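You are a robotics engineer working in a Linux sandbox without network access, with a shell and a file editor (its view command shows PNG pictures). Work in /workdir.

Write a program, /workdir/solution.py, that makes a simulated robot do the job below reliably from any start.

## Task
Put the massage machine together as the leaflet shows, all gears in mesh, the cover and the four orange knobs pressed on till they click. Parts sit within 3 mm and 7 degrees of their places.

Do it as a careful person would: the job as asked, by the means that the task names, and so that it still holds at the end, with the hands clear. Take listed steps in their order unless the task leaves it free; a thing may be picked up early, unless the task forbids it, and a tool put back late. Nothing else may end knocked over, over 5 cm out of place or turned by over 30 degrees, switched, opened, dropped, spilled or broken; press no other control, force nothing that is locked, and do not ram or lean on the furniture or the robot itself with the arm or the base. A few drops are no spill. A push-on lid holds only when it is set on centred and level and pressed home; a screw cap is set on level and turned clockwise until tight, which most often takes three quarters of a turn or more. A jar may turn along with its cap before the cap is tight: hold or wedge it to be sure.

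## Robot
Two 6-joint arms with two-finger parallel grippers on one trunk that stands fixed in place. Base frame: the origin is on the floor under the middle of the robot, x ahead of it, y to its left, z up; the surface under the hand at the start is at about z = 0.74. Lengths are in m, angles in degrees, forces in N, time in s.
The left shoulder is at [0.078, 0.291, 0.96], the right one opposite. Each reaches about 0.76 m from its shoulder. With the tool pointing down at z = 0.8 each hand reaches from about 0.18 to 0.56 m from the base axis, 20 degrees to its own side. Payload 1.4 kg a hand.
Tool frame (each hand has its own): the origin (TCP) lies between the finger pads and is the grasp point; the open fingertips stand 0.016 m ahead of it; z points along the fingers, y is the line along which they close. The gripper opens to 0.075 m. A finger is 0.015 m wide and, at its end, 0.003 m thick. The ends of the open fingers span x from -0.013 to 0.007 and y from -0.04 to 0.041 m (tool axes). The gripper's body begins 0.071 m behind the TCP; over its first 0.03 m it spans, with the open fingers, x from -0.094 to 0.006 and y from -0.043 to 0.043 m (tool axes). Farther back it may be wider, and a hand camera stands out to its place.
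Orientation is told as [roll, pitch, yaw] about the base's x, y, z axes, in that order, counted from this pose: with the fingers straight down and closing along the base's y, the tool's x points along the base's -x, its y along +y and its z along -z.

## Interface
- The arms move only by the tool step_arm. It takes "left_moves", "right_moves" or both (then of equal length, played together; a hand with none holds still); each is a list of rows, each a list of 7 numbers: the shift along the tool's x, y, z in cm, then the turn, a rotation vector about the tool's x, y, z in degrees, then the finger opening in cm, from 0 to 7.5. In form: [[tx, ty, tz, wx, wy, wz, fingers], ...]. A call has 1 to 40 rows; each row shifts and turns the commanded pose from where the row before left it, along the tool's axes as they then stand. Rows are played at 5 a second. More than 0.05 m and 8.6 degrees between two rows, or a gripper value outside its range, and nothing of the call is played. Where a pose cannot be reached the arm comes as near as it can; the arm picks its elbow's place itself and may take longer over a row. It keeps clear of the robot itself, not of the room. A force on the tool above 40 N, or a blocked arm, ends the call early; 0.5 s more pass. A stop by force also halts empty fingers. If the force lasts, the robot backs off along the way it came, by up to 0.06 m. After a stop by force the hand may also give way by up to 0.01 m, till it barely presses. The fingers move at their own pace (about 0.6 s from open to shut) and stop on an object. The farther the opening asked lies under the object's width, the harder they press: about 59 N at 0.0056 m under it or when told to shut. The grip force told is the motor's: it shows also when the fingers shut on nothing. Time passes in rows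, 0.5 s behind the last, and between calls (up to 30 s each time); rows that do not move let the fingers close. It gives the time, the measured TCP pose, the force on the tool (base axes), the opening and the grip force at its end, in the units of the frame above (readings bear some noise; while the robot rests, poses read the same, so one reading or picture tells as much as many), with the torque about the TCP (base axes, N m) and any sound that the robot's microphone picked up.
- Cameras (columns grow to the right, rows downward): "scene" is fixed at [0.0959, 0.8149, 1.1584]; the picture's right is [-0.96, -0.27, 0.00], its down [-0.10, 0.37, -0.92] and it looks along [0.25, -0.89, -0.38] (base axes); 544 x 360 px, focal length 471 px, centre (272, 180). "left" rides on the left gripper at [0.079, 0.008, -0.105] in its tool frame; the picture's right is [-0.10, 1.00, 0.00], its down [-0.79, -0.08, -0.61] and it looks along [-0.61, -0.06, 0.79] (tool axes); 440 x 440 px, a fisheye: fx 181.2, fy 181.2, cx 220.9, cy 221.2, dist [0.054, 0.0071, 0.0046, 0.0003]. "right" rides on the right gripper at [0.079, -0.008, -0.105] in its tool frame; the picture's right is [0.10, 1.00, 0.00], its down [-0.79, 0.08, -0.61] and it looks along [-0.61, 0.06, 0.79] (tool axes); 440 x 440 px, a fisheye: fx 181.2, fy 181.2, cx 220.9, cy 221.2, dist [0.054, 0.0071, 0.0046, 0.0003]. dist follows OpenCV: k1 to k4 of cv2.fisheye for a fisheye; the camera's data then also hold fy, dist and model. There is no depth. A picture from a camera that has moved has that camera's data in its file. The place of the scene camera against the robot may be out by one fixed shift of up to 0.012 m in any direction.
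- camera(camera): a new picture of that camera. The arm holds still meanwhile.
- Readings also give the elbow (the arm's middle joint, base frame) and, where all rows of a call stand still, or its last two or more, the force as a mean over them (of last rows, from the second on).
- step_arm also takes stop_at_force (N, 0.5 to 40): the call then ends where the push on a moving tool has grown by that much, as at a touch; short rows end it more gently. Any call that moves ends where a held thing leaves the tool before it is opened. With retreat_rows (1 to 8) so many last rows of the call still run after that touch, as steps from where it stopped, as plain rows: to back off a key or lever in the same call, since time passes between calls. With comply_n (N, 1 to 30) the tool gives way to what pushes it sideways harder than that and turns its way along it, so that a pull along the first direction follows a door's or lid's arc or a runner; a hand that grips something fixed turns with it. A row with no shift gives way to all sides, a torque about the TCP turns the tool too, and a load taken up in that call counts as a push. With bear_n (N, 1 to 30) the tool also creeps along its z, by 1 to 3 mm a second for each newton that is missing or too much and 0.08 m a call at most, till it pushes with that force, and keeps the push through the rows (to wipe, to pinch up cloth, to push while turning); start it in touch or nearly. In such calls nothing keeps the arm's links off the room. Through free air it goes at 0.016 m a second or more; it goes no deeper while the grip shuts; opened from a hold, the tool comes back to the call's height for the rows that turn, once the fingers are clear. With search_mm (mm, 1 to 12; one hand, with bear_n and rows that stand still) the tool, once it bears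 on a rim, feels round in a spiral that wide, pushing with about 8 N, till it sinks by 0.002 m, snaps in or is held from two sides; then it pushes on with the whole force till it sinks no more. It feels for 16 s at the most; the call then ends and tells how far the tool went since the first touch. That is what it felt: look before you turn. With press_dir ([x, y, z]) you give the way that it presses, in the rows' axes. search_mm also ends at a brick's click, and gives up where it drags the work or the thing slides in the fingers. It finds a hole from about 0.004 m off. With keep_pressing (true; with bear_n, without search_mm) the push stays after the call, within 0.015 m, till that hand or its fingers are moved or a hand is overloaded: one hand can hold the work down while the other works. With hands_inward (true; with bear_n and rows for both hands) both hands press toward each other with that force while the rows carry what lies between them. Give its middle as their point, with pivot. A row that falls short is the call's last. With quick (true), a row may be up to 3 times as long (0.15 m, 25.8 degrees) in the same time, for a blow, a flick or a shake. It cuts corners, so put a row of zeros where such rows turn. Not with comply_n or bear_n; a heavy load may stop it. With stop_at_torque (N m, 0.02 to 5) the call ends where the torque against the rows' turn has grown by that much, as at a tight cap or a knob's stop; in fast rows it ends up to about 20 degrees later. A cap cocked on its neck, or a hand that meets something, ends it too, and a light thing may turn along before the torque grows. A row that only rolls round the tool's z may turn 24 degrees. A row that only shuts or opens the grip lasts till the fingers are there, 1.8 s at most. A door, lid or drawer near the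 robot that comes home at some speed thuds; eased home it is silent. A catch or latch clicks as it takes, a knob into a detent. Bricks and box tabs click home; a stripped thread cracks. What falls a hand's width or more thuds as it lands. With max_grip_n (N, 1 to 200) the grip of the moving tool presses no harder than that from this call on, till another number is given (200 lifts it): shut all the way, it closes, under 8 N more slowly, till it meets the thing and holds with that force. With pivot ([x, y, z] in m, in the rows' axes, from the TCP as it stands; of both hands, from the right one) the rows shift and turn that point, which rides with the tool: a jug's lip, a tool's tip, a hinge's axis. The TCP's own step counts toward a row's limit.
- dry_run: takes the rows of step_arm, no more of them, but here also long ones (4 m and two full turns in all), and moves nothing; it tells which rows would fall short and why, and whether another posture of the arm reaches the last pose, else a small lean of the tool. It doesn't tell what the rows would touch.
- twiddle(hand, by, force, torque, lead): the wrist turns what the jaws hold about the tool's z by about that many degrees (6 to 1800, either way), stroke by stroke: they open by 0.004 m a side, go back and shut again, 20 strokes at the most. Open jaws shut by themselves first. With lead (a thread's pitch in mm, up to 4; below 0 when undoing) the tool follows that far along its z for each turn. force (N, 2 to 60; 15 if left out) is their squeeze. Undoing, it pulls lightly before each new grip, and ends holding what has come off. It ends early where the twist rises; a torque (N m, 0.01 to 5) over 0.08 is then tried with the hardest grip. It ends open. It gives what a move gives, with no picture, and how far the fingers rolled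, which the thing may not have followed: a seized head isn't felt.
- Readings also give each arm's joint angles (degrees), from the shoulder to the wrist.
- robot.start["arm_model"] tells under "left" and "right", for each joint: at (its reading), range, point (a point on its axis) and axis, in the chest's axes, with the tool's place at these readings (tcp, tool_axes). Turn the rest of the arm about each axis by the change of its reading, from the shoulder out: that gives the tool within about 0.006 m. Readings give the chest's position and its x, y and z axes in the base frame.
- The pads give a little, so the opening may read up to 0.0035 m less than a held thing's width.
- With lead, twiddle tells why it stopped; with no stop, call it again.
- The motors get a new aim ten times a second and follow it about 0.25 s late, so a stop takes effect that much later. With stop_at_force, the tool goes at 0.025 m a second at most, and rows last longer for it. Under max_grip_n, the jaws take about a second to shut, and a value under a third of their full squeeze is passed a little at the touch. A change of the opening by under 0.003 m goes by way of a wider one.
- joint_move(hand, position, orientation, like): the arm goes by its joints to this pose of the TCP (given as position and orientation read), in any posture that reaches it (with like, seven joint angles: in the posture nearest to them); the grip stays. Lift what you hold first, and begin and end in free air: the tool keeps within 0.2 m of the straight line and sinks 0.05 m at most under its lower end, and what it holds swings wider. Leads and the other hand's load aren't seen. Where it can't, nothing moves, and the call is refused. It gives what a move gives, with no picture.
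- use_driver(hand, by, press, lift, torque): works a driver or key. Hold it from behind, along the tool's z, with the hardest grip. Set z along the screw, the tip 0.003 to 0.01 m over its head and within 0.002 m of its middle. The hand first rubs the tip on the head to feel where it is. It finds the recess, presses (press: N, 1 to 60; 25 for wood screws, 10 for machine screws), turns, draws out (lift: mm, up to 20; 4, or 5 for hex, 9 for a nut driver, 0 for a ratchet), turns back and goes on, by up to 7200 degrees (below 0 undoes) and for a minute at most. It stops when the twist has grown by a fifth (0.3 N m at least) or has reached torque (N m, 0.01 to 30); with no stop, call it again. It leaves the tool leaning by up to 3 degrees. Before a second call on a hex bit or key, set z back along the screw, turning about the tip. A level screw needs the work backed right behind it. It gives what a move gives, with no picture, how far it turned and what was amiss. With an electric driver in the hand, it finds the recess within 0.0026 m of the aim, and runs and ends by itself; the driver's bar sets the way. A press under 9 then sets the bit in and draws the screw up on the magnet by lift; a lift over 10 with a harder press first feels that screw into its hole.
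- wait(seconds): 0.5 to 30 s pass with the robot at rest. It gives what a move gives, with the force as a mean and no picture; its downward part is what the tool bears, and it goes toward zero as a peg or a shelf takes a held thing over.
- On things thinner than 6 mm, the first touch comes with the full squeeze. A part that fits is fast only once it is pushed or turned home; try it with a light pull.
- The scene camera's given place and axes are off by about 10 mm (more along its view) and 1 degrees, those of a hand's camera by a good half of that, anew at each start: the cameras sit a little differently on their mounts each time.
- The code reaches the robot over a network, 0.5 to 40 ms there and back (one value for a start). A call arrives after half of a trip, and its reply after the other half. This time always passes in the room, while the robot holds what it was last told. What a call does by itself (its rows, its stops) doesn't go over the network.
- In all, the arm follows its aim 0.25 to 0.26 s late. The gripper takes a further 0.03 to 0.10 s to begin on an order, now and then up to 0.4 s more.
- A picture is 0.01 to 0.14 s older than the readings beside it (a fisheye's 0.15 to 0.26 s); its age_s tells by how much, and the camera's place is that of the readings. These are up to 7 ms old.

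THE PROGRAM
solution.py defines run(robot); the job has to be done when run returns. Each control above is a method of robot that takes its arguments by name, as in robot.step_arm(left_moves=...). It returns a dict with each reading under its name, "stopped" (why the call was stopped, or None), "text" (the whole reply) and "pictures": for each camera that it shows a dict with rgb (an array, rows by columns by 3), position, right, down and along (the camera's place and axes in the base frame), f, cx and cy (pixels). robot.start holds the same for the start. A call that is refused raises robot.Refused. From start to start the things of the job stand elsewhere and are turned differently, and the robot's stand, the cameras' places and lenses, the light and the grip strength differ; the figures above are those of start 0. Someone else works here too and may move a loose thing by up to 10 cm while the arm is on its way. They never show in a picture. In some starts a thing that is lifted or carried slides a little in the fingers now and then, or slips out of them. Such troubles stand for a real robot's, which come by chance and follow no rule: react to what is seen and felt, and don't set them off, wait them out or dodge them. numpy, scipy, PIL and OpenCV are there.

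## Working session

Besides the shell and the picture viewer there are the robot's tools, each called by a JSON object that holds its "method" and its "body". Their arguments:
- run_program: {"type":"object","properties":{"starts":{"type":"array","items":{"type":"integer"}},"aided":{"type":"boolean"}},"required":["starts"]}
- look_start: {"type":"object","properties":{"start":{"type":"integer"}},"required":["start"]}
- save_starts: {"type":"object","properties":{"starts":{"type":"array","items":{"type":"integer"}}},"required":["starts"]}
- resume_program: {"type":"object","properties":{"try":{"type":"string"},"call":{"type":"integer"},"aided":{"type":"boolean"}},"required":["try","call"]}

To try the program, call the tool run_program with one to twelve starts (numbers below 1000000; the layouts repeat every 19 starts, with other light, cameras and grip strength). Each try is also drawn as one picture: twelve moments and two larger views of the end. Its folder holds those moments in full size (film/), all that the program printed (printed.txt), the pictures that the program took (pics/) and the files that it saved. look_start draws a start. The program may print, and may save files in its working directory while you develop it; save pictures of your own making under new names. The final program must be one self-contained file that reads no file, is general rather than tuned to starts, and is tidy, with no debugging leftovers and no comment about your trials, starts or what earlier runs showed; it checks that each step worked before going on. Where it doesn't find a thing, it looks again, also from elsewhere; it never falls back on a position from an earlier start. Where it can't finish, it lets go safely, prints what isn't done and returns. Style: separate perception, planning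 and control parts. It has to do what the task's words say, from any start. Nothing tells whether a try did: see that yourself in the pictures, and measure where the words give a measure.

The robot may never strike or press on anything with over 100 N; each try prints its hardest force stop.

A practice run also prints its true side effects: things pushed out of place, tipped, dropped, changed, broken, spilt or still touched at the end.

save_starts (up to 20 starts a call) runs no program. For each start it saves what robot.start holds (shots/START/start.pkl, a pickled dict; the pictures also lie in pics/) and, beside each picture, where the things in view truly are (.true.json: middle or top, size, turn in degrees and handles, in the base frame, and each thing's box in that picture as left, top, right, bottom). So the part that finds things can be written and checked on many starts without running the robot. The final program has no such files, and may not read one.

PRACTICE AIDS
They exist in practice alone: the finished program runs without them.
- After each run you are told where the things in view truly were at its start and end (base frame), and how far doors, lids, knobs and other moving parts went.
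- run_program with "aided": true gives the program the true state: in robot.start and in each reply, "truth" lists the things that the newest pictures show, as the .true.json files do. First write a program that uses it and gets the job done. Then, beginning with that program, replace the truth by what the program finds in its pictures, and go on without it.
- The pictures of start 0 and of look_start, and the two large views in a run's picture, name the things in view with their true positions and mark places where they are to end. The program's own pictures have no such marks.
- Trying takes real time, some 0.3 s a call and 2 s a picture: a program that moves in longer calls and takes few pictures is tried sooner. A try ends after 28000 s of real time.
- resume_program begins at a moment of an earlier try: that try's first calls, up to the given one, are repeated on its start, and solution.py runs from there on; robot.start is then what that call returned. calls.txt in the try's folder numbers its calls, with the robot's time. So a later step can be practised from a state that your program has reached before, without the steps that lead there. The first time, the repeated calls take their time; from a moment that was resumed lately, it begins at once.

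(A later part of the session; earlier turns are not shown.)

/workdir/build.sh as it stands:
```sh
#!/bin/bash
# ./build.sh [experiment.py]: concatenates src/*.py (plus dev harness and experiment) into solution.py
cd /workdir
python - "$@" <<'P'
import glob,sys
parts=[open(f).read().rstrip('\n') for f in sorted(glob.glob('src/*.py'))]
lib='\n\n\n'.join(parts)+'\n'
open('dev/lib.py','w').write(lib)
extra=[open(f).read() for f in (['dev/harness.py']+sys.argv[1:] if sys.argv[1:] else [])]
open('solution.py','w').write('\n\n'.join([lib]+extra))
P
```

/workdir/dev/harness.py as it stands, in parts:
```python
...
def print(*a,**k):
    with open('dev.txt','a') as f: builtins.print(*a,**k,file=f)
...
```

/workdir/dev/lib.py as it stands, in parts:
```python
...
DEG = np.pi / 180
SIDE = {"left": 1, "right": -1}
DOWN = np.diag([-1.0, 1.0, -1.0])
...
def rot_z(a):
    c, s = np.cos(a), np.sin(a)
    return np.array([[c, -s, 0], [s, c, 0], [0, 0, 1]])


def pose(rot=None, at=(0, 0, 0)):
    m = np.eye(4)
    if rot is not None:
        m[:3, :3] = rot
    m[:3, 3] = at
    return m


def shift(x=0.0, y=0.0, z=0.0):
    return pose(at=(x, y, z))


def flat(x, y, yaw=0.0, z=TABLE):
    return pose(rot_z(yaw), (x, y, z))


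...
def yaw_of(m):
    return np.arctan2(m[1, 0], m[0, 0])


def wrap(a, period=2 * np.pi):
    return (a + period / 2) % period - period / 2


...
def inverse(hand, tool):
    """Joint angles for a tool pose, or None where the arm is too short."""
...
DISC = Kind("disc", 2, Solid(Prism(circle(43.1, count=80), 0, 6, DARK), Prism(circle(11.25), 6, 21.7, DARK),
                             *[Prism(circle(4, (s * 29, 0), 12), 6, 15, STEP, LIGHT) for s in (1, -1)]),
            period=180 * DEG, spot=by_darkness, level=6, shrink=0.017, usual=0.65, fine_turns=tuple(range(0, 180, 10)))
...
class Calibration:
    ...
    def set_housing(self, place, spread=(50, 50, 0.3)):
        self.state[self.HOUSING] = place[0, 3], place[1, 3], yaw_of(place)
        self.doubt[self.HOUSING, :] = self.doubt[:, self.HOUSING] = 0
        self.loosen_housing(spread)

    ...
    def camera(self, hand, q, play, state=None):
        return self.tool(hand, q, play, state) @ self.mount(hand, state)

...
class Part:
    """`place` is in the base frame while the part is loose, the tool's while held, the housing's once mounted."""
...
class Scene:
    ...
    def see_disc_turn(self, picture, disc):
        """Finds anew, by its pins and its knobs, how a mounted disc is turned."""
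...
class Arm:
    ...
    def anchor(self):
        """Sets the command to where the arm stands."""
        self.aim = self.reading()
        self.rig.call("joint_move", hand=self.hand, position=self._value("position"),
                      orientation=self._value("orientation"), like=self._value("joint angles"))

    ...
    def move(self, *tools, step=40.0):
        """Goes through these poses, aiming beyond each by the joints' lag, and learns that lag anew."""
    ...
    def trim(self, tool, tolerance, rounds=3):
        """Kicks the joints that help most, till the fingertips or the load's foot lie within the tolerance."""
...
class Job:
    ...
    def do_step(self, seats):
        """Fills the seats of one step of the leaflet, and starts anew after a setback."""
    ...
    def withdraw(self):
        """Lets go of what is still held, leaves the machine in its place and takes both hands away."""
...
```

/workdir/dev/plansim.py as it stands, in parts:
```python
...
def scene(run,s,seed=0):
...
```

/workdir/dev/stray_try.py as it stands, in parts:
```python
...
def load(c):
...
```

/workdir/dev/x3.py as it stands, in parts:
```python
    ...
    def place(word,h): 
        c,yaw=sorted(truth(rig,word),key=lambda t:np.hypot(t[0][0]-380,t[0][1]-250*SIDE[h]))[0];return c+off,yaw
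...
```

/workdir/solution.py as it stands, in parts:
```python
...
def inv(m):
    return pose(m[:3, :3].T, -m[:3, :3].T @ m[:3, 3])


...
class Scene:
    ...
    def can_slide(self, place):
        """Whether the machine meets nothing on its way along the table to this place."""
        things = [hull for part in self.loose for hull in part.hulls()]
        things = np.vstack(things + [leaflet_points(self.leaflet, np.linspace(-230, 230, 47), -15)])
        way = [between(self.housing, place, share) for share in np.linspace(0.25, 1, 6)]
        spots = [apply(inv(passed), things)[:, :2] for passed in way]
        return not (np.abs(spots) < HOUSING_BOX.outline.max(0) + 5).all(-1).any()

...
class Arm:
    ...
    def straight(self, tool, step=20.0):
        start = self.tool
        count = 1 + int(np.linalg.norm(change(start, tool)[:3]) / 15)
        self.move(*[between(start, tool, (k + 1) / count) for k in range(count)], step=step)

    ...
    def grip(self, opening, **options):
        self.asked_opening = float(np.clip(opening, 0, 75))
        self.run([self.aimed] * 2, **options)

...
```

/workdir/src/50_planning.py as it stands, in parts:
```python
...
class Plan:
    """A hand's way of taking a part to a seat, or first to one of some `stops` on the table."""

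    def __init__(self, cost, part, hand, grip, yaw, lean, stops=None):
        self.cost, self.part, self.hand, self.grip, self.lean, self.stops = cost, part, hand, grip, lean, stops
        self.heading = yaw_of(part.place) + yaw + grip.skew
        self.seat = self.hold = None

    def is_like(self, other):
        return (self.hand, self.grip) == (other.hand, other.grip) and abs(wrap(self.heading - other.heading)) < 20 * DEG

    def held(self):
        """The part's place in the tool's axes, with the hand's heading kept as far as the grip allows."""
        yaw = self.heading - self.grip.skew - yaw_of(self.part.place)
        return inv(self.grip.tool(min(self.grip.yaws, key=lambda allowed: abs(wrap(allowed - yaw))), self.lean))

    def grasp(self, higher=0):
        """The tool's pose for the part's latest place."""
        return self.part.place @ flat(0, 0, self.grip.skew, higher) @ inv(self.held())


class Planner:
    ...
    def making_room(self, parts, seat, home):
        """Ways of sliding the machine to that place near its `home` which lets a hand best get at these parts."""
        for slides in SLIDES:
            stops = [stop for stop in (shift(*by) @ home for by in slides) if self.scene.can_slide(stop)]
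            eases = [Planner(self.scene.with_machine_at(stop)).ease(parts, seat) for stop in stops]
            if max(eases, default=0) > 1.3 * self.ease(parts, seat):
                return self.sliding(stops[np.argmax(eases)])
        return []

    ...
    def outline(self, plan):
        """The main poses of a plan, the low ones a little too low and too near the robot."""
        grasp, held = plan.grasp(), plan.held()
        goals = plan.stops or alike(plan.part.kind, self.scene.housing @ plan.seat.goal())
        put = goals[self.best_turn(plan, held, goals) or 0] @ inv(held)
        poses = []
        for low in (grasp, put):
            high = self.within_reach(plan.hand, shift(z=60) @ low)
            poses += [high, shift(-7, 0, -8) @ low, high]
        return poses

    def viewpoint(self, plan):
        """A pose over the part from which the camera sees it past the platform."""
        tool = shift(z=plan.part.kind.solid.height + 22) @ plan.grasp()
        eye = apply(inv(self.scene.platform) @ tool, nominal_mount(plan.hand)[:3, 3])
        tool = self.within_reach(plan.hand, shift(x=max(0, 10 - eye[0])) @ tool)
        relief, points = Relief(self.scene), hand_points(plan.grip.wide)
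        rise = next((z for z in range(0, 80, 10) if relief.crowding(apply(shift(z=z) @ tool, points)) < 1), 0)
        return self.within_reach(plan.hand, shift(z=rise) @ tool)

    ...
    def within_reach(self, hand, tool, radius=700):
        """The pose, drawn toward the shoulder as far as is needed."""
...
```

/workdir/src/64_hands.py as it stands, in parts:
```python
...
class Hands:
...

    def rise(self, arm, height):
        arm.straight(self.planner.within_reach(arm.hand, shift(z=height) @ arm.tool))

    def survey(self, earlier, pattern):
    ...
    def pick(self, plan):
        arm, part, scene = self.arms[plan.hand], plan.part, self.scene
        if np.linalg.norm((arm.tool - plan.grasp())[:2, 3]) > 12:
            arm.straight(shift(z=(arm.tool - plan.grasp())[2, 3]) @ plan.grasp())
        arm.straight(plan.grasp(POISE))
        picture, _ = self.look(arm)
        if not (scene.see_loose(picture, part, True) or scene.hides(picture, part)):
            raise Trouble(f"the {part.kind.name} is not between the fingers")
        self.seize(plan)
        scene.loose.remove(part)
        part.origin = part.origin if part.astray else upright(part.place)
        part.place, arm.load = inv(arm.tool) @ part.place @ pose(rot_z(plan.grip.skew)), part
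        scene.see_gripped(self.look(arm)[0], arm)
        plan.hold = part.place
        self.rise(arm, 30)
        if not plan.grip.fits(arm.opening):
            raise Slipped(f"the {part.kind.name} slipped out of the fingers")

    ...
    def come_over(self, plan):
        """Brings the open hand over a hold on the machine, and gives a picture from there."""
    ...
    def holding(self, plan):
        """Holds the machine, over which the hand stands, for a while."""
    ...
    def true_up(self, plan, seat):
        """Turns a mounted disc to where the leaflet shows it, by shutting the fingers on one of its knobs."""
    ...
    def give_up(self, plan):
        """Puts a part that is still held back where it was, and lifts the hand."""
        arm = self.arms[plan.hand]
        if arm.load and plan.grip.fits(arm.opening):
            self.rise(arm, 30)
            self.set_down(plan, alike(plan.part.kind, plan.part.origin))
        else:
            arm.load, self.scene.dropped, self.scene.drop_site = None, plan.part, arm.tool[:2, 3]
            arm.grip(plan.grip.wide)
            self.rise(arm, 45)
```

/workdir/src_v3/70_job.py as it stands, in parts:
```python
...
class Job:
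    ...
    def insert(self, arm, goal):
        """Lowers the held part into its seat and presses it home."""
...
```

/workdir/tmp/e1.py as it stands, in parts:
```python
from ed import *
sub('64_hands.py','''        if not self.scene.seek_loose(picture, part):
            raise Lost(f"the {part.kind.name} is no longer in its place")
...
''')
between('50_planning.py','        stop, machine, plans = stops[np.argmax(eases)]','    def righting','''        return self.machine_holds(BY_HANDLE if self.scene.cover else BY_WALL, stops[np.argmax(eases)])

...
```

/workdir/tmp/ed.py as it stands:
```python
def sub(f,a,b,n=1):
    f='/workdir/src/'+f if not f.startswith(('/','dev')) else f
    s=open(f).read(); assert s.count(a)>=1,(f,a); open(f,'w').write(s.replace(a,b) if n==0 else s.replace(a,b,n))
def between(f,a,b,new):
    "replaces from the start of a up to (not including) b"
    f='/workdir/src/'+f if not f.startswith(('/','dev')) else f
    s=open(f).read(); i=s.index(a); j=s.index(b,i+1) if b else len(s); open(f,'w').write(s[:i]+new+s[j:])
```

```bash
cd /workdir; sed -n 14,62p runs/047_start195/dev.txt | cut -c1-130 | grep -v "look est\|home"; python - <<'E'
import pickle,numpy as np,sys
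sys.path.insert(0,'dev')
from lib import *
np.set_printoptions(precision=2,suppress=True,linewidth=200)
L,N=pickle.load(open('runs/047_start195/log.pkl','rb'))
def q(r):
    turn = Rotation.from_euler("xyz", r["right_orientation"], degrees=True).as_matrix()
    return inverse('right',pose(turn @ DOWN, np.array(r["right_position"]) * 1000))/DEG
for i in range(41,72):
    n,k,r=L[i]
    if 'right_position' in r: print(i,n,k.get('bear_n'),len(k.get('right_moves',[])),q(r),np.array(r['right_position'])*1000)
E
```

```text
  #35 at grasp [ 0.3 -1.2] z 0.9
  #37 gripped True w21.3 [-0.9  0.5 33.7]
  #40 held est [-1.1  1.5 53.7 -0.4 -0.1  0.2] true None F [-1.3 -2.4  1.1] w21.3
  #43 held est [ 1.4  0.3 13.7 -0.5 -0.2 -0.1] true None F [-0.1  0.1  1. ] w21.3
  #46 trim [ 0.5 -1.3 -2.8] -> [-1.7 -2.4 -6.2] [-0.8  0.3 -0.6] n 3
  #48 bear6 est [ 3.2 -2.3 10.2 -0.7 -0.1  0.6] true  F [-0.9 -1.6  1. ] w21.3
  #50 bear6w est [ 3.1 -2.4 10.6 -0.6 -0.1  0.2] true  F [ 1.6  3.2 -0.5] w21.3
  #55 held est [-5.2  3.1 16.5  0.4  0.7 -0.1] true None F [-2.1 -3.6  0.8] w21.3
  #57 trim [ 1.6  3.1 -0. ] -> [-0.2  0.4 -1.4] [-0.2  0.1 -0.2] n 2
  #59 bear6 est [-3.7  2.  10.4  0.   0.3  0.2] true  F [ 1.4  0.  -0.1] w21.3
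  #61 bear6w est [-3.7  2.3 10.2  0.3  0.4 -0. ] true  F [0.1 0.  0.4] w21.3
  #66 held est [ 2.9  0.3 15.9 -0.   0.2  0.2] true None F [-0.7  2.   1. ] w21.3
  #66 trim [ 0.2 -0.7 -0.6] -> [ 0.2 -0.7 -0.6] [-0.  -0.2 -0.2] n 0
  #68 bear6 est [ 4.8 -0.6 10.2  0.1  0.2  0.2] true  F [-0.8 -1.6  0. ] w21.3
  #70 bear6w est [ 5.1  0.4 10.3  0.6  0.1 -0.4] true  F [-0.1  0.6  0.4] w21.3
  #75 held est [-4.   2.3 16.5 -0.  -0.1 -0.2] true None F [-3.9 -5.   0.3] w21.3
  #78 trim [1.7 0.7 0. ] -> [-0.4  1.2 -0.9] [-0.4  0.1  0.3] n 3
  #80 bear6 est [-4.6  0.1 10.6 -0.3  0.1 -0.4] true  F [ 1.8  2.7 -0.4] w21.3
  #82 bear6w est [-5.   0.3 10.4 -0.1  0.2 -0.8] true  F [ 0.5  1.8 -0.4] w21.3
  #87 held est [ 1.1  1.1 18.8  0.2  0.5  0.3] true None F [-0.6 -0.4  2.3] w21.3
  #90 trim [0.7 2.4 2.3] -> [ 0.6  1.1 -3.3] [-0.2 -0.5  0.1] n 3
  #92 bear6 est [ 3.7  0.8 10.5 -0.1  0.5 -0.1] true  F [-0.5 -0.4 -0.5] w21.3
  #94 bear6w est [ 4.4  1.7 10.2  0.4  0.3 -0.9] true  F [0.  1.  0.8] w21.3
  #99 held est [-3.6  2.5 16.2  0.1  0.2 -0.1] true None F [-2.5 -4.4 -0.1] w21.3
  #102 trim [ 2.4  0.1 -0.3] -> [ 0.   0.2 -0.2] [-0.2  0.  -0. ] n 3
  #104 bear6 est [-3.4  0.  10.3 -0.1  0.  -0. ] true  F [0.5 0.7 0.3] w21.3
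  #106 bear6w est [-3.8  0.3 10.3  0.2  0.4 -0.6] true  F [-2.4 -3.9  0.4] w21.3
Trying again, because the battery does not go in.
  #111 look(no machine) est [185.  248.6  22.   -0.1   0.   25.9] true None F [ 5.6  2.1 -0.9] w21.3
  #111 held est [185.2 248.5  21.    0.   -0.4  25.7] true None F [ 5.6  2.1 -0.9] w21.3
41 step_arm None 5 [ 58.1   48.27 -14.57 -33.82  -1.25  34.11] [305.   40.1 809.9]
42 step_arm None 3 [ 58.11  49.64 -14.14 -35.48  -1.22  34.1 ] [305.3  40.8 797.8]
44 step_arm None 3 [ 58.19  49.57 -13.25 -35.96  -0.72  34.11] [302.   39.4 794.7]
45 step_arm None 3 [ 58.18  49.67 -13.35 -35.96  -0.87  35.22] [303.4  39.4 794.4]
46 step_arm None 3 [ 58.12  49.6  -13.25 -36.2   -0.83  34.68] [303.6  39.7 794.4]
47 step_arm 6 8 [ 58.02  49.38 -12.69 -36.68  -0.86  34.68] [303.9  38.7 793.7]
48 joint_move None 0 [ 58.    49.27 -12.63 -36.54  -0.92  34.71] [303.9  38.  794.4]
49 step_arm 6 20 [ 58.04  49.21 -12.35 -36.99  -0.89  34.36] [303.5  38.5 793.5]
50 joint_move None 0 [ 58.09  49.15 -12.58 -36.61  -0.94  34.32] [303.3  38.6 795. ]
52 step_arm None 3 [ 57.99  49.03 -12.41 -36.08  -0.98  34.31] [302.4  35.7 795.6]
53 step_arm None 3 [ 58.24  48.32 -14.51 -33.76  -1.36  33.77] [303.8  39.9 809.4]
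54 step_arm None 4 [ 58.31  49.54 -14.94 -35.93  -1.27  33.89] [307.6  47.4 801.1]
56 step_arm None 3 [ 58.3   49.86 -15.06 -35.29  -1.24  34.41] [306.5  44.9 799.6]
57 step_arm None 3 [ 58.34  49.95 -15.18 -35.02  -1.27  34.06] [305.7  44.5 799.6]
58 step_arm 6 8 [ 58.32  50.34 -14.6  -36.45  -1.22  34.09] [306.5  45.7 793.9]
59 joint_move None 0 [ 58.32  50.22 -14.61 -36.31  -1.22  34.09] [306.4  45.6 794.9]
60 step_arm 6 20 [ 58.34  50.24 -14.33 -36.81  -1.33  33.87] [306.6  45.8 793.5]
61 joint_move None 0 [ 58.35  50.04 -14.24 -36.74  -1.41  33.86] [306.6  45.6 794.7]
63 step_arm None 4 [ 58.21  49.69 -14.58 -35.56  -1.39  33.9 ] [306.4  43.3 799. ]
64 step_arm None 4 [ 58.04  48.35 -14.97 -33.25  -1.41  33.86] [305.4  39.3 811.2]
65 step_arm None 5 [ 57.86  48.61 -12.79 -36.28  -1.38  34.35] [306.5  38.1 799.9]
67 step_arm 6 8 [ 57.94  48.66 -11.37 -37.88  -1.41  34.28] [305.1  36.9 793.7]
68 joint_move None 0 [ 57.91  48.61 -11.47 -37.66  -1.46  34.3 ] [305.3  36.5 794.5]
69 step_arm 6 20 [ 58.03  48.57 -11.12 -38.22  -1.89  33.69] [305.4  36.7 793.5]
70 joint_move None 0 [ 57.98  48.44 -11.16 -38.05  -1.89  33.64] [305.6  36.4 794.6]
```

```bash
cd /workdir; sed -n 385,430p runs/045_start193/calls.txt | tr '\n' ';'; echo; cat runs/044_start179/solution.py | tail -40; sed -n '/def set_housing/,/def /p' src/40_calibration.py
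```

```text
385 598.7 s step_arm;386 599.8 s step_arm;387 600.9 s step_arm;388 602.1 s step_arm;389 602.1 s camera;390 603.7 s step_arm;391 610.1 s step_arm;392 610.2 s camera;393 611.4 s step_arm;394 612.6 s step_arm;395 612.6 s camera;396 614.5 s step_arm;397 615.2 s joint_move;398 615.2 s camera;399 616.4 s step_arm;400 618.2 s step_arm;401 619.5 s step_arm;402 620.8 s step_arm;403 623.8 s step_arm;404 624.6 s joint_move;405 626.1 s step_arm;406 639.0 s dry_run;407 644.8 s step_arm;408 644.8 s camera;409 646.4 s step_arm;410 647.8 s step_arm;411 648.9 s step_arm;412 650.8 s step_arm;413 652.4 s step_arm;414 653.1 s joint_move;415 654.3 s step_arm;416 656.0 s step_arm;417 656.0 s camera;418 656.3 s dry_run;419 660.3 s step_arm;420 660.3 s dry_run;421 672.3 s camera;422 672.4 s camera;423 676.2 s step_arm;424 676.3 s camera;425 679.7 s step_arm;426 679.8 s camera;427 682.6 s step_arm;428 682.6 s camera;429 685.1 s step_arm;430 685.1 s camera;
def run(robot):
    def show(r):
        print({k[6:]: r[k] for k in ("right_position", "right_orientation", "right_wrist_force", "right_torque", "right_grip_width")}, r.get("stopped"))
    show(robot.start)
    robot.camera(camera="scene")
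    robot.camera(camera="right")
    for dz in (-1.0, -1.0, -1.0, 1.0, 1.0, 1.0):
        show(robot.step_arm(right_moves=[[0, 0, dz / 2, 0, 0, 0, 4.86]] * 2 + [[0, 0, 0, 0, 0, 0, 4.86]] * 2))
    def set_housing(self, place, spread=(50, 50, 0.3)):
        self.state[self.HOUSING] = place[0, 3], place[1, 3], yaw_of(place)
        self.doubt[self.HOUSING, :] = self.doubt[:, self.HOUSING] = 0
        self.loosen_housing(spread)

    def loosen_housing(self, spread):
```

```bash
cd /workdir; cat > dev/x30.py <<'E'
def _run(robot):
    pics={h:robot.camera(camera=h)['pictures'][h] for h in SIDE}
    robot.start=dict(robot.start,pictures=pics)
    job=Job(robot);sc=job.scene
    seats=[s for st in job.steps for s in st]
    for s in seats[:-1]:
        s.part=Part(s.kind,s.drawn);s.done=True;sc.mounted.append(s.part)
    sc.calibration.set_housing(flat(312,49,-88*DEG))
    arm=job.hands.arms['left'];arm.anchor();job.hands.arms['right'].anchor()
    arm.move(shift(z=90)@arm.tool)
    try: job.do_step(job.steps[-1])
    except Trouble as t: print('Stopped',t)
    finally: job.withdraw()
E
./build.sh dev/x30.py
```

```text
(no output)
```

{"method": "resume_program", "body": {"try": "045_start193", "call": 405}}

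```text
start 193: the program ran to its end; ended at 1840 s after 517 calls; force stops 0; side effects: none; picture: runs/048_start193/film.png
truly, at the start (base frame, m): machine housing middle [0.312, 0.049, 0.765], turned -88.0 degrees; gear motor middle [0.435, 0.051, 0.76], turned -83.0 degrees; battery pack middle [0.544, -0.244, 0.757], turned -5.0 degrees; idler gear middle [0.474, 0.216, 0.75], turned -73.0 degrees; drive gear middle [0.463, 0.127, 0.761], turned -75.0 degrees; kneading disc middle [0.352, 0.252, 0.751], turned -90.0 degrees; idler gear middle [0.445, -0.233, 0.75], turned -77.0 degrees; drive gear middle [0.458, -0.144, 0.761], turned -114.0 degrees; kneading disc middle [0.225, 0.304, 0.751], turned -17.0 degrees; massage knob middle [0.537, 0.279, 0.753], turned -67.0 degrees; massage knob middle [0.179, 0.14, 0.753], turned 106.0 degrees; massage knob middle [0.206, 0.213, 0.753], turned 65.0 degrees; massage knob middle [0.188, -0.021, 0.753], turned 20.0 degrees; machine cover middle [0.267, -0.185, 0.752], turned 4.0 degrees; machine leaflet middle [0.642, 0.023, 0.873], turned -84.0 degrees
truly, at the end (base frame, m): machine housing middle [0.325, 0.048, 0.765], turned -86.0 degrees; kneading disc middle [0.321, 0.108, 0.809], turned -86.0 degrees; kneading disc middle [0.329, -0.012, 0.809], turned 11.0 degrees; massage knob middle [0.323, 0.079, 0.819], turned 146.0 degrees; massage knob middle [0.164, 0.082, 0.753], turned 105.0 degrees; massage knob middle [0.301, -0.017, 0.819], turned -94.0 degrees; massage knob middle [0.319, 0.136, 0.819], turned -98.0 degrees; machine cover middle [0.325, 0.048, 0.798], turned -86.0 degrees; green plug middle [0.409, -0.624, 0.748], turned 1.0 degrees; black plug middle [0.493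, -0.626, 0.748], turned 1.0 degrees; yellow plug middle [0.579, -0.624, 0.748], turned 179.0 degrees
```

```bash
cd /workdir; grep -v "dry_run" runs/048_start193/dev.txt | cut -c1-200 | head -50; grep "dry_run" runs/048_start193/dev.txt | cut -c1-250 | head -30;  grep -c "dry_run" runs/048_start193/dev.txt
```

```text
stock [('kno', 161, 80)] housing [310.3  53.2] -86 missing []
#35 t713 PICK housing left lean -8 heading 4 width 21 cost 2.6 via table
SLIDE by [66.5 44.4] at (0, 38) from [310.3  53.2] -85.7
Trying again, because the machine is not seen in its place.
stock [('kno', 158, 87)] housing [306.7  54.6] -87 missing []
#66 t795 PICK housing left lean -4 heading 3 width 21 cost 4.0 via table
SLIDE by [61.6 14.1] at (0, 38) from [306.7  54.6] -86.9
  #69 trim [ 1.4 -0.9  1.3] -> [ 1.4 -0.9  1.3] [ 0.3 -0.4 -0.2] n 0
  #70 trim [ 0.2 -0.  -0.2] -> [ 0.2 -0.  -0.2] [ 0.1 -0.1 -0. ] n 0
  #70 at grasp [-0.2  0. ] z -0.2
  #77 slid: off stop [ 1.  -8.4  0.   0.   0.  -0.7]
#83 t815 PICK housing left lean -4 heading 4 width 21 cost 4.0 via table
SLIDE by [8.3 1.6] at (0, 38) from [359.9  67.1] -86.3
  #86 trim [-0.5  0.5  0.2] -> [-0.5  0.5  0.2] [-0.1  0.1  0.2] n 0
  #87 trim [0.1 0.1 1.1] -> [0.1 0.1 1.1] [-0.   0.   0.1] n 0
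  #87 at grasp [0.  0.1] z 1.1
  #94 slid: off stop [ 0.5 -8.1  0.   0.   0.  -0.8]
#100 t862 PICK housing left lean -4 heading 4 width 21 cost 2.0 via table
SLIDE by [8.1 1.1] at (0, 38) from [360.2  67.6] -86.5
  #103 trim [ 1.1 -0.2 -0.5] -> [ 1.1 -0.2 -0.5] [ 0.4 -0.4  0.1] n 0
  #104 trim [-0.3  0.5 -0.7] -> [-0.3  0.5 -0.7] [-0.   0.1  0.1] n 0
  #104 at grasp [0.1 0.5] z -0.7
  #111 slid: off stop [-0.2 -7.5  0.   0.   0.  -1.1]
#118 t911 PICK housing left lean -4 heading 3 width 21 cost 4.0 via table
SLIDE by [7.5 0.4] at (0, 38) from [360.8  68.4] -86.8
  #121 trim [-0.3  0.7 -0.2] -> [-0.3  0.7 -0.2] [-0.   0.2  0.1] n 0
  #122 trim [ 0.4  0.3 -0.3] -> [ 0.4  0.3 -0.3] [ 0.  -0.  -0.1] n 0
  #122 at grasp [-0.5  0.3] z -0.3
  #129 slid: off stop [-0.5 -7.6  0.   0.   0.  -1.2]
#136 t959 PICK housing left lean -4 heading 3 width 21 cost 4.0 via table
SLIDE by [7.6 0.1] at (0, 38) from [360.7  68.7] -86.8
  #139 trim [1.  0.6 0.8] -> [1.  0.6 0.8] [-0.1 -0.2  0.2] n 0
  #140 trim [1.2 0.4 1.1] -> [1.2 0.4 1.1] [-0.  -0.2  0.2] n 0
  #140 at grasp [-1.1  0.4] z 1.1
  #147 slid: off stop [-0.7 -7.5  0.   0.   0.  -1.2]
#154 t1008 PICK housing left lean -4 heading 3 width 21 cost 4.0 via table
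SLIDE by [ 7.6 -0.1] at (0, 38) from [360.7  68.9] -86.8
  #157 trim [ 0.7  0.9 -0.2] -> [ 0.7  0.9 -0.2] [ 0.2 -0.2 -0. ] n 0
  #158 trim [-0.2  0.7 -0.1] -> [-0.2  0.7 -0.1] [-0.1  0.2 -0. ] n 0
  #158 at grasp [0.1 0.7] z -0.2
  #165 slid: off stop [-1.4 -6.5  0.   0.   0.  -1.7]
Trying again, because the knob gets no nearer to its seat.
#172 t1056 PICK housing left lean -4 heading 3 width 21 cost 4.0 via table
SLIDE by [ 6.6 -0.9] at (0, 38) from [361.7  69.7] -87.4
  #175 trim [0.6 1.2 0.5] -> [0.6 1.2 0.5] [ 0.1 -0.2 -0.1] n 0
  #176 trim [-0.   1.2  0.5] -> [-0.   1.2  0.5] [ 0.  -0.  -0.1] n 0
  #176 at grasp [0.  1.2] z 0.5
  #182 slid: off stop [-0.9 -5.8  0.   0.   0.  -1.7]
#189 t1103 PICK housing left lean -4 heading 3 width 21 cost 4.0 via table
SLIDE by [ 5.9 -0.5] at (0, 38) from [362.4  69.2] -87.3
  #78 tNone dry_run {} {'left hand would fall short': "row 3, 4, 5, 6, 7, 8, 9 (row 3: the arm would meet the robot's body; short by 0.024 m and 2.0 degrees; another posture of the arm reaches the last pose)"}
  #79 tNone dry_run {} {'left hand would fall short': "row 3, 4, 5, 6, 7, 8, 9, 10 (row 3: the arm would meet the robot's body; short by 0.027 m and 2.0 degrees; another posture of the arm reaches the last pose)"}
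  #80 tNone dry_run {} {'left hand would fall short': "row 3, 4, 5, 6, 7, 8, 9, 10 (row 3: the arm would meet the robot's body; short by 0.026 m and 3.0 degrees; another posture of the arm reaches the last pose)"}
  #82 tNone dry_run {} {'right hand would fall short': "row 3, 4, 5, 6, 7, 8, 9, 10 (row 3: the arm would meet the robot's body; short by 0.01 m and 1.0 degrees; another posture of the arm reaches the last pose)"}
  #95 tNone dry_run {} {'left hand would fall short': "row 3, 4, 5, 6, 7, 8, 9 (row 3: the arm would meet the robot's body; short by 0.024 m and 2.0 degrees; another posture of the arm reaches the last pose)"}
  #96 tNone dry_run {} {'left hand would fall short': "row 3, 4, 5, 6, 7, 8, 9, 10 (row 3: the arm would meet the robot's body; short by 0.028 m and 2.0 degrees; another posture of the arm reaches the last pose)"}
  #97 tNone dry_run {} {'left hand would fall short': "row 3, 4, 5, 6, 7, 8, 9, 10 (row 3: the arm would meet the robot's body; short by 0.027 m and 3.0 degrees; another posture of the arm reaches the last pose)"}
  #99 tNone dry_run {} {'right hand would fall short': "row 3, 4, 5, 6, 7, 8, 9, 10 (row 3: the arm would meet the robot's body; short by 0.012 m and 1.0 degrees; another posture of the arm reaches the last pose)"}
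  #112 tNone dry_run {} {'left hand would fall short': "row 3, 4, 5, 6, 7, 8, 9 (row 3: the arm would meet the robot's body; short by 0.024 m and 2.0 degrees; another posture of the arm reaches the last pose)"}
  #113 tNone dry_run {} {'left hand would fall short': "row 3, 4, 5, 6, 7, 8, 9, 10 (row 3: the arm would meet the robot's body; short by 0.027 m and 2.0 degrees; another posture of the arm reaches the last pose)"}
  #114 tNone dry_run {} {'left hand would fall short': "row 3, 4, 5, 6, 7, 8, 9 (row 3: the arm would meet the robot's body; short by 0.027 m and 3.0 degrees; another posture of the arm reaches the last pose)"}
  #115 tNone dry_run {} {'left hand would fall short': "row 3, 4, 5, 6, 7, 8, 9 (row 3: the arm would meet the robot's body; short by 0.024 m and 3.0 degrees; another posture of the arm reaches the last pose)"}
  #117 tNone dry_run {} {'right hand would fall short': "row 3, 4, 5, 6, 7, 8, 9, 10 (row 3: the arm would meet the robot's body; short by 0.012 m and 1.0 degrees; another posture of the arm reaches the last pose)"}
  #130 tNone dry_run {} {'left hand would fall short': "row 3, 4, 5, 6, 7, 8, 9 (row 3: the arm would meet the robot's body; short by 0.024 m and 2.0 degrees; another posture of the arm reaches the last pose)"}
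  #131 tNone dry_run {} {'left hand would fall short': "row 3, 4, 5, 6, 7, 8, 9, 10 (row 3: the arm would meet the robot's body; short by 0.027 m and 2.0 degrees; another posture of the arm reaches the last pose)"}
  #132 tNone dry_run {} {'left hand would fall short': "row 3, 4, 5, 6, 7, 8, 9 (row 3: the arm would meet the robot's body; short by 0.027 m and 3.0 degrees; another posture of the arm reaches the last pose)"}
  #133 tNone dry_run {} {'left hand would fall short': "row 3, 4, 5, 6, 7, 8, 9 (row 3: the arm would meet the robot's body; short by 0.024 m and 3.0 degrees; another posture of the arm reaches the last pose)"}
  #135 tNone dry_run {} {'right hand would fall short': "row 3, 4, 5, 6, 7, 8, 9, 10 (row 3: the arm would meet the robot's body; short by 0.012 m and 1.0 degrees; another posture of the arm reaches the last pose)"}
  #148 tNone dry_run {} {'left hand would fall short': "row 3, 4, 5, 6, 7, 8, 9 (row 3: the arm would meet the robot's body; short by 0.024 m and 2.0 degrees; another posture of the arm reaches the last pose)"}
  #149 tNone dry_run {} {'left hand would fall short': "row 3, 4, 5, 6, 7, 8, 9, 10 (row 3: the arm would meet the robot's body; short by 0.027 m and 2.0 degrees; another posture of the arm reaches the last pose)"}
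  #150 tNone dry_run {} {'left hand would fall short': "row 3, 4, 5, 6, 7, 8, 9 (row 3: the arm would meet the robot's body; short by 0.026 m and 3.0 degrees; another posture of the arm reaches the last pose)"}
  #151 tNone dry_run {} {'left hand would fall short': "row 3, 4, 5, 6, 7, 8, 9 (row 3: the arm would meet the robot's body; short by 0.023 m and 3.0 degrees; another posture of the arm reaches the last pose)"}
  #153 tNone dry_run {} {'right hand would fall short': "row 3, 4, 5, 6, 7, 8, 9, 10 (row 3: the arm would meet the robot's body; short by 0.01 m and 1.0 degrees; another posture of the arm reaches the last pose)"}
  #166 tNone dry_run {} {'left hand would fall short': "row 3, 4, 5, 6, 7, 8, 9 (row 3: the arm would meet the robot's body; short by 0.024 m and 2.0 degrees; another posture of the arm reaches the last pose)"}
  #167 tNone dry_run {} {'left hand would fall short': "row 3, 4, 5, 6, 7, 8, 9 (row 3: the arm would meet the robot's body; short by 0.026 m and 3.0 degrees; another posture of the arm reaches the last pose)"}
  #168 tNone dry_run {} {'left hand would fall short': "row 3, 4, 5, 6, 7, 8, 9 (row 3: the arm would meet the robot's body; short by 0.023 m and 3.0 degrees; another posture of the arm reaches the last pose)"}
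  #169 tNone dry_run {} {'left hand would fall short': "row 3, 4, 5, 6, 7, 8, 9, 10 (row 3: the arm would meet the robot's body; short by 0.027 m and 2.0 degrees; another posture of the arm reaches the last pose)"}
  #171 tNone dry_run {} {'right hand would fall short': "row 3, 4, 5, 6, 7, 8, 9, 10 (row 3: the arm would meet the robot's body; short by 0.01 m and 1.0 degrees; another posture of the arm reaches the last pose)"}
  #183 tNone dry_run {} {'left hand would fall short': "row 3, 4, 5, 6, 7, 8, 9 (row 3: the arm would meet the robot's body; short by 0.023 m and 2.0 degrees; another posture of the arm reaches the last pose)"}
  #184 tNone dry_run {} {'left hand would fall short': "row 3, 4, 5, 6, 7, 8, 9 (row 3: the arm would meet the robot's body; short by 0.023 m and 3.0 degrees; another posture of the arm reaches the last pose)"}
106
```

```bash
cd /workdir/tmp; python - <<'E'
from ed import *
sub('50_planning.py','''    """A hand's way of taking a part to a seat, or first to one of some `stops` on the table."""
''','''    """A hand's way of taking a part to a seat, or first to one of some `stops` on the table.

    To get under the platform's edge, a hand that leans back comes and goes along its fingers, at a `slant`.
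    """
''')
sub('50_planning.py','''        self.seat = self.hold = None
''','''        self.slant = np.tan(-lean) if lean < 0 and part.place[0, 3] < 200 else 0
        self.seat = self.hold = None
''')
sub('50_planning.py','''        return self.part.place @ flat(0, 0, self.grip.skew, higher) @ inv(self.held())
''','''        return shift(self.slant * higher) @ self.part.place @ flat(0, 0, self.grip.skew, higher) @ inv(self.held())
''')
sub('50_planning.py','''        for low in (grasp, put):
            high = self.within_reach(plan.hand, shift(z=60) @ low)
''','''        for low, slant in ((grasp, plan.slant), (put, 0)):
            high = self.within_reach(plan.hand, shift(60 * slant, 0, 60) @ low)
''')
sub('50_planning.py','''        tool = shift(z=plan.part.kind.solid.height + 22) @ plan.grasp()
''','''        height = plan.part.kind.solid.height + 22
        tool = shift(height * plan.slant, 0, height) @ plan.grasp()
''')
sub('50_planning.py','''            stops = [stop for stop in (shift(*by) @ home for by in slides) if self.scene.can_slide(stop)]
''','''            stops = [stop for stop in (shift(*by) @ home for by in slides)
                     if np.linalg.norm((stop - self.scene.housing)[:2, 3]) > 15 and self.scene.can_slide(stop)]
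''')
sub('64_hands.py','''    def rise(self, arm, height):
        arm.straight(self.planner.within_reach(arm.hand, shift(z=height) @ arm.tool))
''','''    def rise(self, arm, height, slant=0):
        """Lifts the hand; at a slant, at least till it is out from under the platform."""
        height = max(height, 60) if slant else height
        arm.straight(self.planner.within_reach(arm.hand, shift(slant * height, 0, height) @ arm.tool))
''')
sub('64_hands.py','''            arm.straight(shift(z=(arm.tool - plan.grasp())[2, 3]) @ plan.grasp())
''','''            height = (arm.tool - plan.grasp())[2, 3]
            arm.straight(shift(plan.slant * height, 0, height) @ plan.grasp())
''')
sub('64_hands.py','''        plan.hold = part.place
        self.rise(arm, 30)
''','''        plan.hold = part.place
        self.rise(arm, 30, plan.slant)
''')
sub('64_hands.py','''            arm.load, self.scene.dropped, self.scene.drop_site = None, plan.part, arm.tool[:2, 3]
            arm.grip(plan.grip.wide)
            self.rise(arm, 45)
''','''            arm.load, self.scene.dropped, self.scene.drop_site = None, plan.part, arm.tool[:2, 3]
            arm.grip(plan.grip.wide)
            self.rise(arm, 45, plan.slant)
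''')
E
cd ..; sed -i '1i SURVEYS=SETBACKS=3' dev/x30.py; ./build.sh dev/x30.py; python - <<'E'
import ast;ast.parse(open('/workdir/solution.py').read())
E
awk 'length>120' src/*.py
```

```text
(no output)
```

{"method": "resume_program", "body": {"try": "045_start193", "call": 405}}

```text
start 193: the program ran to its end; ended at 841 s after 129 calls; force stops 0; side effects: none; picture: runs/049_start193/film.png
truly, at the start (base frame, m): machine housing middle [0.312, 0.049, 0.765], turned -88.0 degrees; gear motor middle [0.435, 0.051, 0.76], turned -83.0 degrees; battery pack middle [0.544, -0.244, 0.757], turned -5.0 degrees; idler gear middle [0.474, 0.216, 0.75], turned -73.0 degrees; drive gear middle [0.463, 0.127, 0.761], turned -75.0 degrees; kneading disc middle [0.352, 0.252, 0.751], turned -90.0 degrees; idler gear middle [0.445, -0.233, 0.75], turned -77.0 degrees; drive gear middle [0.458, -0.144, 0.761], turned -114.0 degrees; kneading disc middle [0.225, 0.304, 0.751], turned -17.0 degrees; massage knob middle [0.537, 0.279, 0.753], turned -67.0 degrees; massage knob middle [0.179, 0.14, 0.753], turned 106.0 degrees; massage knob middle [0.206, 0.213, 0.753], turned 65.0 degrees; massage knob middle [0.188, -0.021, 0.753], turned 20.0 degrees; machine cover middle [0.267, -0.185, 0.752], turned 4.0 degrees; machine leaflet middle [0.642, 0.023, 0.873], turned -84.0 degrees
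truly, at the end (base frame, m): machine housing middle [0.323, 0.052, 0.765], turned -88.0 degrees; kneading disc middle [0.321, 0.112, 0.809], turned -88.0 degrees; kneading disc middle [0.326, -0.009, 0.809], turned 4.0 degrees; massage knob middle [0.322, 0.083, 0.819], turned 145.0 degrees; massage knob middle [0.354, -0.007, 0.819], turned -108.0 degrees; massage knob middle [0.297, -0.011, 0.819], turned -101.0 degrees; massage knob middle [0.319, 0.14, 0.819], turned -99.0 degrees; machine cover middle [0.323, 0.052, 0.798], turned -88.0 degrees; green plug middle [0.409, -0.624, 0.748], turned 1.0 degrees; black plug middle [0.493, -0.626, 0.748], turned 1.0 degrees; yellow plug middle [0.579, -0.624, 0.748], turned 179.0 degrees
```

```bash
cd /workdir; cut -c1-200 runs/049_start193/dev.txt | grep -v "look est\|held est"
```

```text
stock [('kno', 159, 87)] housing [306.2  54.7] -87 missing []
#35 t710 PICK housing left lean -4 heading 3 width 21 cost 4.0 via table
SLIDE by [66.5 44.4] at (0, 38) from [306.2  54.7] -86.5
  #38 trim [0.4 0.3 0.1] -> [0.4 0.3 0.1] [ 0.1 -0.3  0.3] n 0
  #39 trim [ 0.3  0.3 -0.7] -> [ 0.3  0.3 -0.7] [-0.1 -0.1 -0.1] n 0
  #39 at grasp [-0.3  0.3] z -0.7
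  #46 slid: off stop [ 3.9 -8.8  0.   0.   0.   1.3]
  #47 tNone dry_run {} {'left hand would fall short': "row 3, 4, 5, 6, 7, 8, 9 (row 3: the arm would meet the robot's body; short by 0.005 m and 0.0 degrees; another posture of the arm reaches the las
  #48 tNone dry_run {} {'left hand would fall short': "row 4, 5, 6, 7, 8 (row 4: the arm would meet the robot's body; short by 0.014 m and 0.0 degrees; another posture of the arm reaches the last pose
  #49 tNone dry_run {} {'left hand would fall short': "row 4, 5, 6, 7, 8 (row 4: the arm would meet the robot's body; short by 0.022 m and 0.0 degrees; another posture of the arm reaches the last pose
  #50 tNone dry_run {} {'left hand would fall short': "row 4, 5, 6, 7, 8 (row 4: the arm would meet the robot's body; short by 0.004 m and 0.0 degrees; another posture of the arm reaches the last pose
  #51 tNone dry_run {} {'left hand would fall short': "row 6 (row 6: the arm would meet the robot's body; short by 0.024 m and 0.0 degrees; another posture of the arm reaches the last pose)"}
  #55 loose True [158.8  84. ] 0 true-est None
#55 t735 PICK knob right lean -24 heading -0 width 28.6 cost 8.6 
  #58 loose False [158.8  84. ] 0 true-est None
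  #58 trim [-1.  -1.2 -1. ] -> [-1.  -1.2 -1. ] [0.3 0.1 0.2] n 0
  #59 trim [ 0.5 -0.7 -0.2] -> [ 0.5 -0.7 -0.2] [ 0.2 -0.1  0. ] n 0
  #59 at grasp [-0.5 -0.7] z -0.2
  #61 gripped False w26.7 [-9.5  0.  26.4]
  #64 disc turn 97.5 -> 97.5 true-est None
  #67 disc turn 97.5 -> 97.5 true-est None
  #70 trim [-1.8  0.7 -0.1] -> [-1.  -0.9 -2.7] [0.1 0.5 0.4] n 3
  #72 bear6 est [ 1.8  2.2 -1.7 -0.7  1.5 -0.5] true  F [ 2.1  3.5 -1. ] w26.5
  #73 home? knob [-0.9 -0.6 -4.1  0.1 -0.2  0. ] true None
PRESS 10
  #77 trim [1.  0.8 0.6] -> [1.  0.8 0.6] [ 0.1  0.  -0.1] n 0
  #78 t768.9 step_arm {'bear_n': 10} {'heard': 'snap'}
#82 t777 PICK housing left lean 0 heading 5 width 21 cost 4.0 via table
SLIDE by [-57.7 -40.2] at (0, 38) from [363.9  95. ] -85.3
  #85 trim [0.6 0.2 0.3] -> [0.6 0.2 0.3] [ 0.3 -0.2  0.2] n 0
  #86 trim [ 0.6 -0.3  0.3] -> [ 0.6 -0.3  0.3] [ 0.   0.2 -0.2] n 0
  #86 at grasp [-0.6 -0.4] z 0.3
  #94 slid: off stop [-0.2 11.8  0.   0.   0.  -0.4]
#95 t794 PICK housing left lean 0 heading -87 width 28.6 cost 0.6 via table
TRUE UP at [-89.2   0. ] want 0.0
  #97 disc turn 0.0 -> 0.1 true-est None
#98 t799 PICK housing left lean 0 heading -4 width 28.6 cost 0.6 via table
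TRUE UP at [ 63.9 -28.8] want 97.5
  #100 disc turn 97.5 -> 87.5 true-est None
  #101 trim [-0.2 -0.9  0.7] -> [-0.2 -0.9  0.7] [-0.1 -0.1 -0.2] n 0
  #102 trim [-1.  -0.3  0.1] -> [-1.  -0.3  0.1] [-0.1  0.  -0.2] n 0
  #102 at grasp [ 1.  -0.4] z 0.1
  #106 trim [-1.   0.1 -0.4] -> [-1.5 -0.2 -0.7] [-0.1  0.1 -0. ] n 3
  #111 disc turn 87.5 -> 89.9 true-est None
  #112 trim [ 0.4 -0.8  0.1] -> [ 0.4 -0.8  0.1] [ 0.2 -0.   0.1] n 0
  #113 trim [ 0.2 -0.6  0.6] -> [ 0.2 -0.6  0.6] [ 0.2 -0.   0. ] n 0
  #113 at grasp [-0.3 -0.6] z 0.6
  #114 trim [-0.4  0.1 -0.4] -> [-0.4  0.1 -0.4] [0.1 0.1 0. ] n 0
  #119 disc turn 89.9 -> 91.3 true-est None
  #120 trim [-0.1  0.   0.3] -> [-0.1  0.   0.3] [0.  0.  0.1] n 0
  #121 trim [-0.4  0.4 -0.3] -> [-0.4  0.4 -0.3] [-0.1  0.2  0.1] n 0
  #121 at grasp [0.4 0.4] z -0.3
  #125 trim [-0.8  0.8 -1.4] -> [-0.9  0.5 -1.7] [-0.3  0.2  0.1] n 3
```

View /workdir/runs/049_start193/film.png

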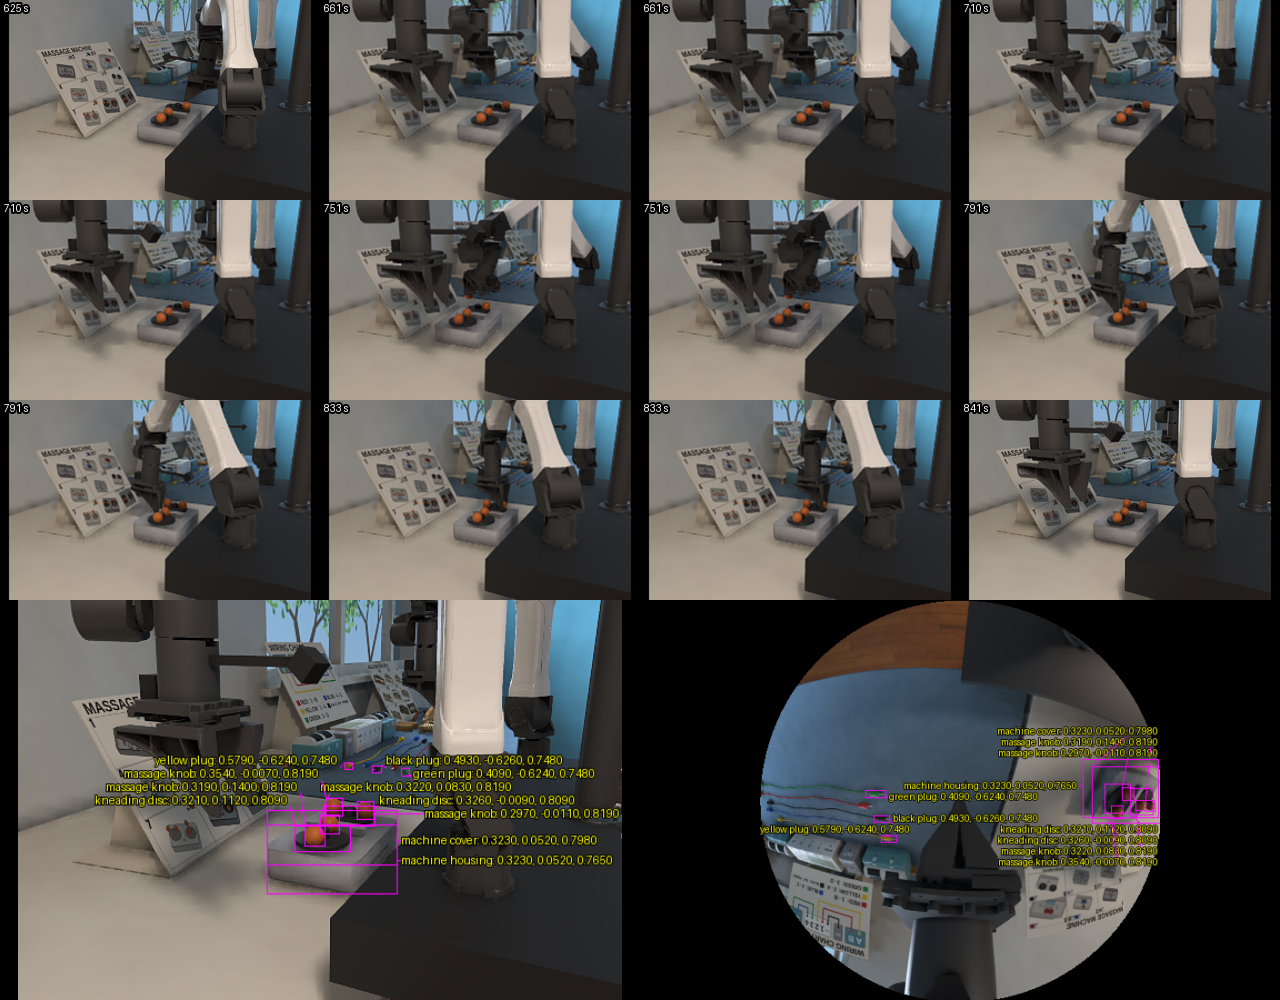

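```bash
cd /workdir/tmp; python - <<'E'
from ed import *
between('64_hands.py','    def true_up(','    def give_up(','''    def true_up(self, plan, seat):
        """Turns a mounted disc to where the leaflet shows it, by shutting the fingers on one of its knobs."""
        beyond = 0  # how far the hand aims past that, once the disc has stayed behind
        for attempt in range(4):
            self.scene.see_disc_turn(self.come_over(plan), seat.part)
            miss = wrap(yaw_of(seat.part.place) - yaw_of(seat.drawn), DISC.period)
            if abs(miss) < 4 * DEG:
                return
            beyond = np.clip(beyond - 0.7 * miss, -8 * DEG, 8 * DEG) if attempt else 0
            axle = self.scene.housing @ seat.drawn
            with self.holding(plan) as arm:
                arm.trim(axle @ pose(rot_z(beyond)) @ inv(axle) @ plan.grasp(), 0.7)

''')
E
cd ..; cat dev/x27.py; tail -5 runs/049_start193/calls.txt
```

```text
SURVEYS=4
_fill=Job.fill
def fill(self,seat):
    n=len(self.scene.mounted)
    forced=abs(self.hands.rig.robot.start['left_position'][0]-X1)<1e-4
    done=self.__dict__.setdefault('forced',set())
    if forced and n in (0,6,12) and n not in done and seat.part is None:
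        done.add(n)
        if self.home is None: self.home=self.scene.housing
        old=Planner.ease;here=self.scene.housing;rng=np.random.default_rng(int(here[0,3]*10))
        Planner.ease=lambda p,parts,s:(lambda d:0 if d<25 or d>45 or not 330<p.scene.housing[0,3]<500 else 1+rng.random())(np.linalg.norm((p.scene.housing-here)[:2,3]))
        try: plans=self.planner.making_room([],seat,self.home)
        finally: Planner.ease=old
        if plans: self.hands.slide(self.choose(plans,seat.kind))
        else: print('no forced slide')
    _fill(self,seat)
Job.fill=fill
X1=0.3359
_check=Job.check_discs
def check_discs(self):
    if not hasattr(self,'spoiled'):
        self.spoiled=True;rng=np.random.default_rng(int(self.scene.housing[0,3]*10));old=[s.drawn for s in self.steps[-2]]
        for s in self.steps[-2]: s.drawn=s.drawn@pose(rot_z(rng.choice([-1,1])*rng.uniform(7,12)*DEG))
        print('SPOIL')
        try: _check(self)
        finally:
            for s,d in zip(self.steps[-2],old): s.drawn=d
    print('MEND');_check(self)
Job.check_discs=check_discs
530 833.4 s step_arm
531 834.1 s joint_move
532 835.2 s step_arm
533 837.0 s step_arm
534 841.3 s step_arm
```

```bash
cd /workdir; cat dev/x30.py > dev/x31.py; cat >> dev/x31.py <<'E'
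_check=Job.check_discs
def check_discs(self):
    rng=np.random.default_rng(1);old=[s.drawn for s in self.steps[-2]]
    print('MEND');_check(self)
    for k in range(3):
        for s in self.steps[-2]: s.drawn=s.drawn@pose(rot_z(rng.choice([-1,1])*rng.uniform(8,13)*DEG))
        print('SPOIL')
        try: _check(self)
        finally:
            for s,d in zip(self.steps[-2],old): s.drawn=d
        print('MEND');_check(self)
Job.check_discs=check_discs
E
./build.sh dev/x31.py
```

```text
(no output)
```

{"method": "resume_program", "body": {"try": "045_start193", "call": 405, "aided": true}}

```text
start 193: the program ran to its end; ended at 1111 s after 355 calls; force stops 0; side effects: none; picture: runs/050_start193/film.png
truly, at the start (base frame, m): machine housing middle [0.312, 0.049, 0.765], turned -88.0 degrees; gear motor middle [0.435, 0.051, 0.76], turned -83.0 degrees; battery pack middle [0.544, -0.244, 0.757], turned -5.0 degrees; idler gear middle [0.474, 0.216, 0.75], turned -73.0 degrees; drive gear middle [0.463, 0.127, 0.761], turned -75.0 degrees; kneading disc middle [0.352, 0.252, 0.751], turned -90.0 degrees; idler gear middle [0.445, -0.233, 0.75], turned -77.0 degrees; drive gear middle [0.458, -0.144, 0.761], turned -114.0 degrees; kneading disc middle [0.225, 0.304, 0.751], turned -17.0 degrees; massage knob middle [0.537, 0.279, 0.753], turned -67.0 degrees; massage knob middle [0.179, 0.14, 0.753], turned 106.0 degrees; massage knob middle [0.206, 0.213, 0.753], turned 65.0 degrees; massage knob middle [0.188, -0.021, 0.753], turned 20.0 degrees; machine cover middle [0.267, -0.185, 0.752], turned 4.0 degrees; machine leaflet middle [0.642, 0.023, 0.873], turned -84.0 degrees
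truly, at the end (base frame, m): machine housing middle [0.315, 0.05, 0.765], turned -89.0 degrees; kneading disc middle [0.313, 0.11, 0.809], turned -92.0 degrees; kneading disc middle [0.316, -0.01, 0.809], turned 7.0 degrees; massage knob middle [0.312, 0.082, 0.819], turned 140.0 degrees; massage knob middle [0.345, -0.006, 0.819], turned -100.0 degrees; massage knob middle [0.288, -0.014, 0.819], turned -98.0 degrees; massage knob middle [0.314, 0.139, 0.819], turned -103.0 degrees; machine cover middle [0.315, 0.05, 0.798], turned -89.0 degrees; green plug middle [0.409, -0.624, 0.748], turned 1.0 degrees; black plug middle [0.493, -0.626, 0.748], turned 1.0 degrees; yellow plug middle [0.579, -0.624, 0.748], turned 179.0 degrees
```

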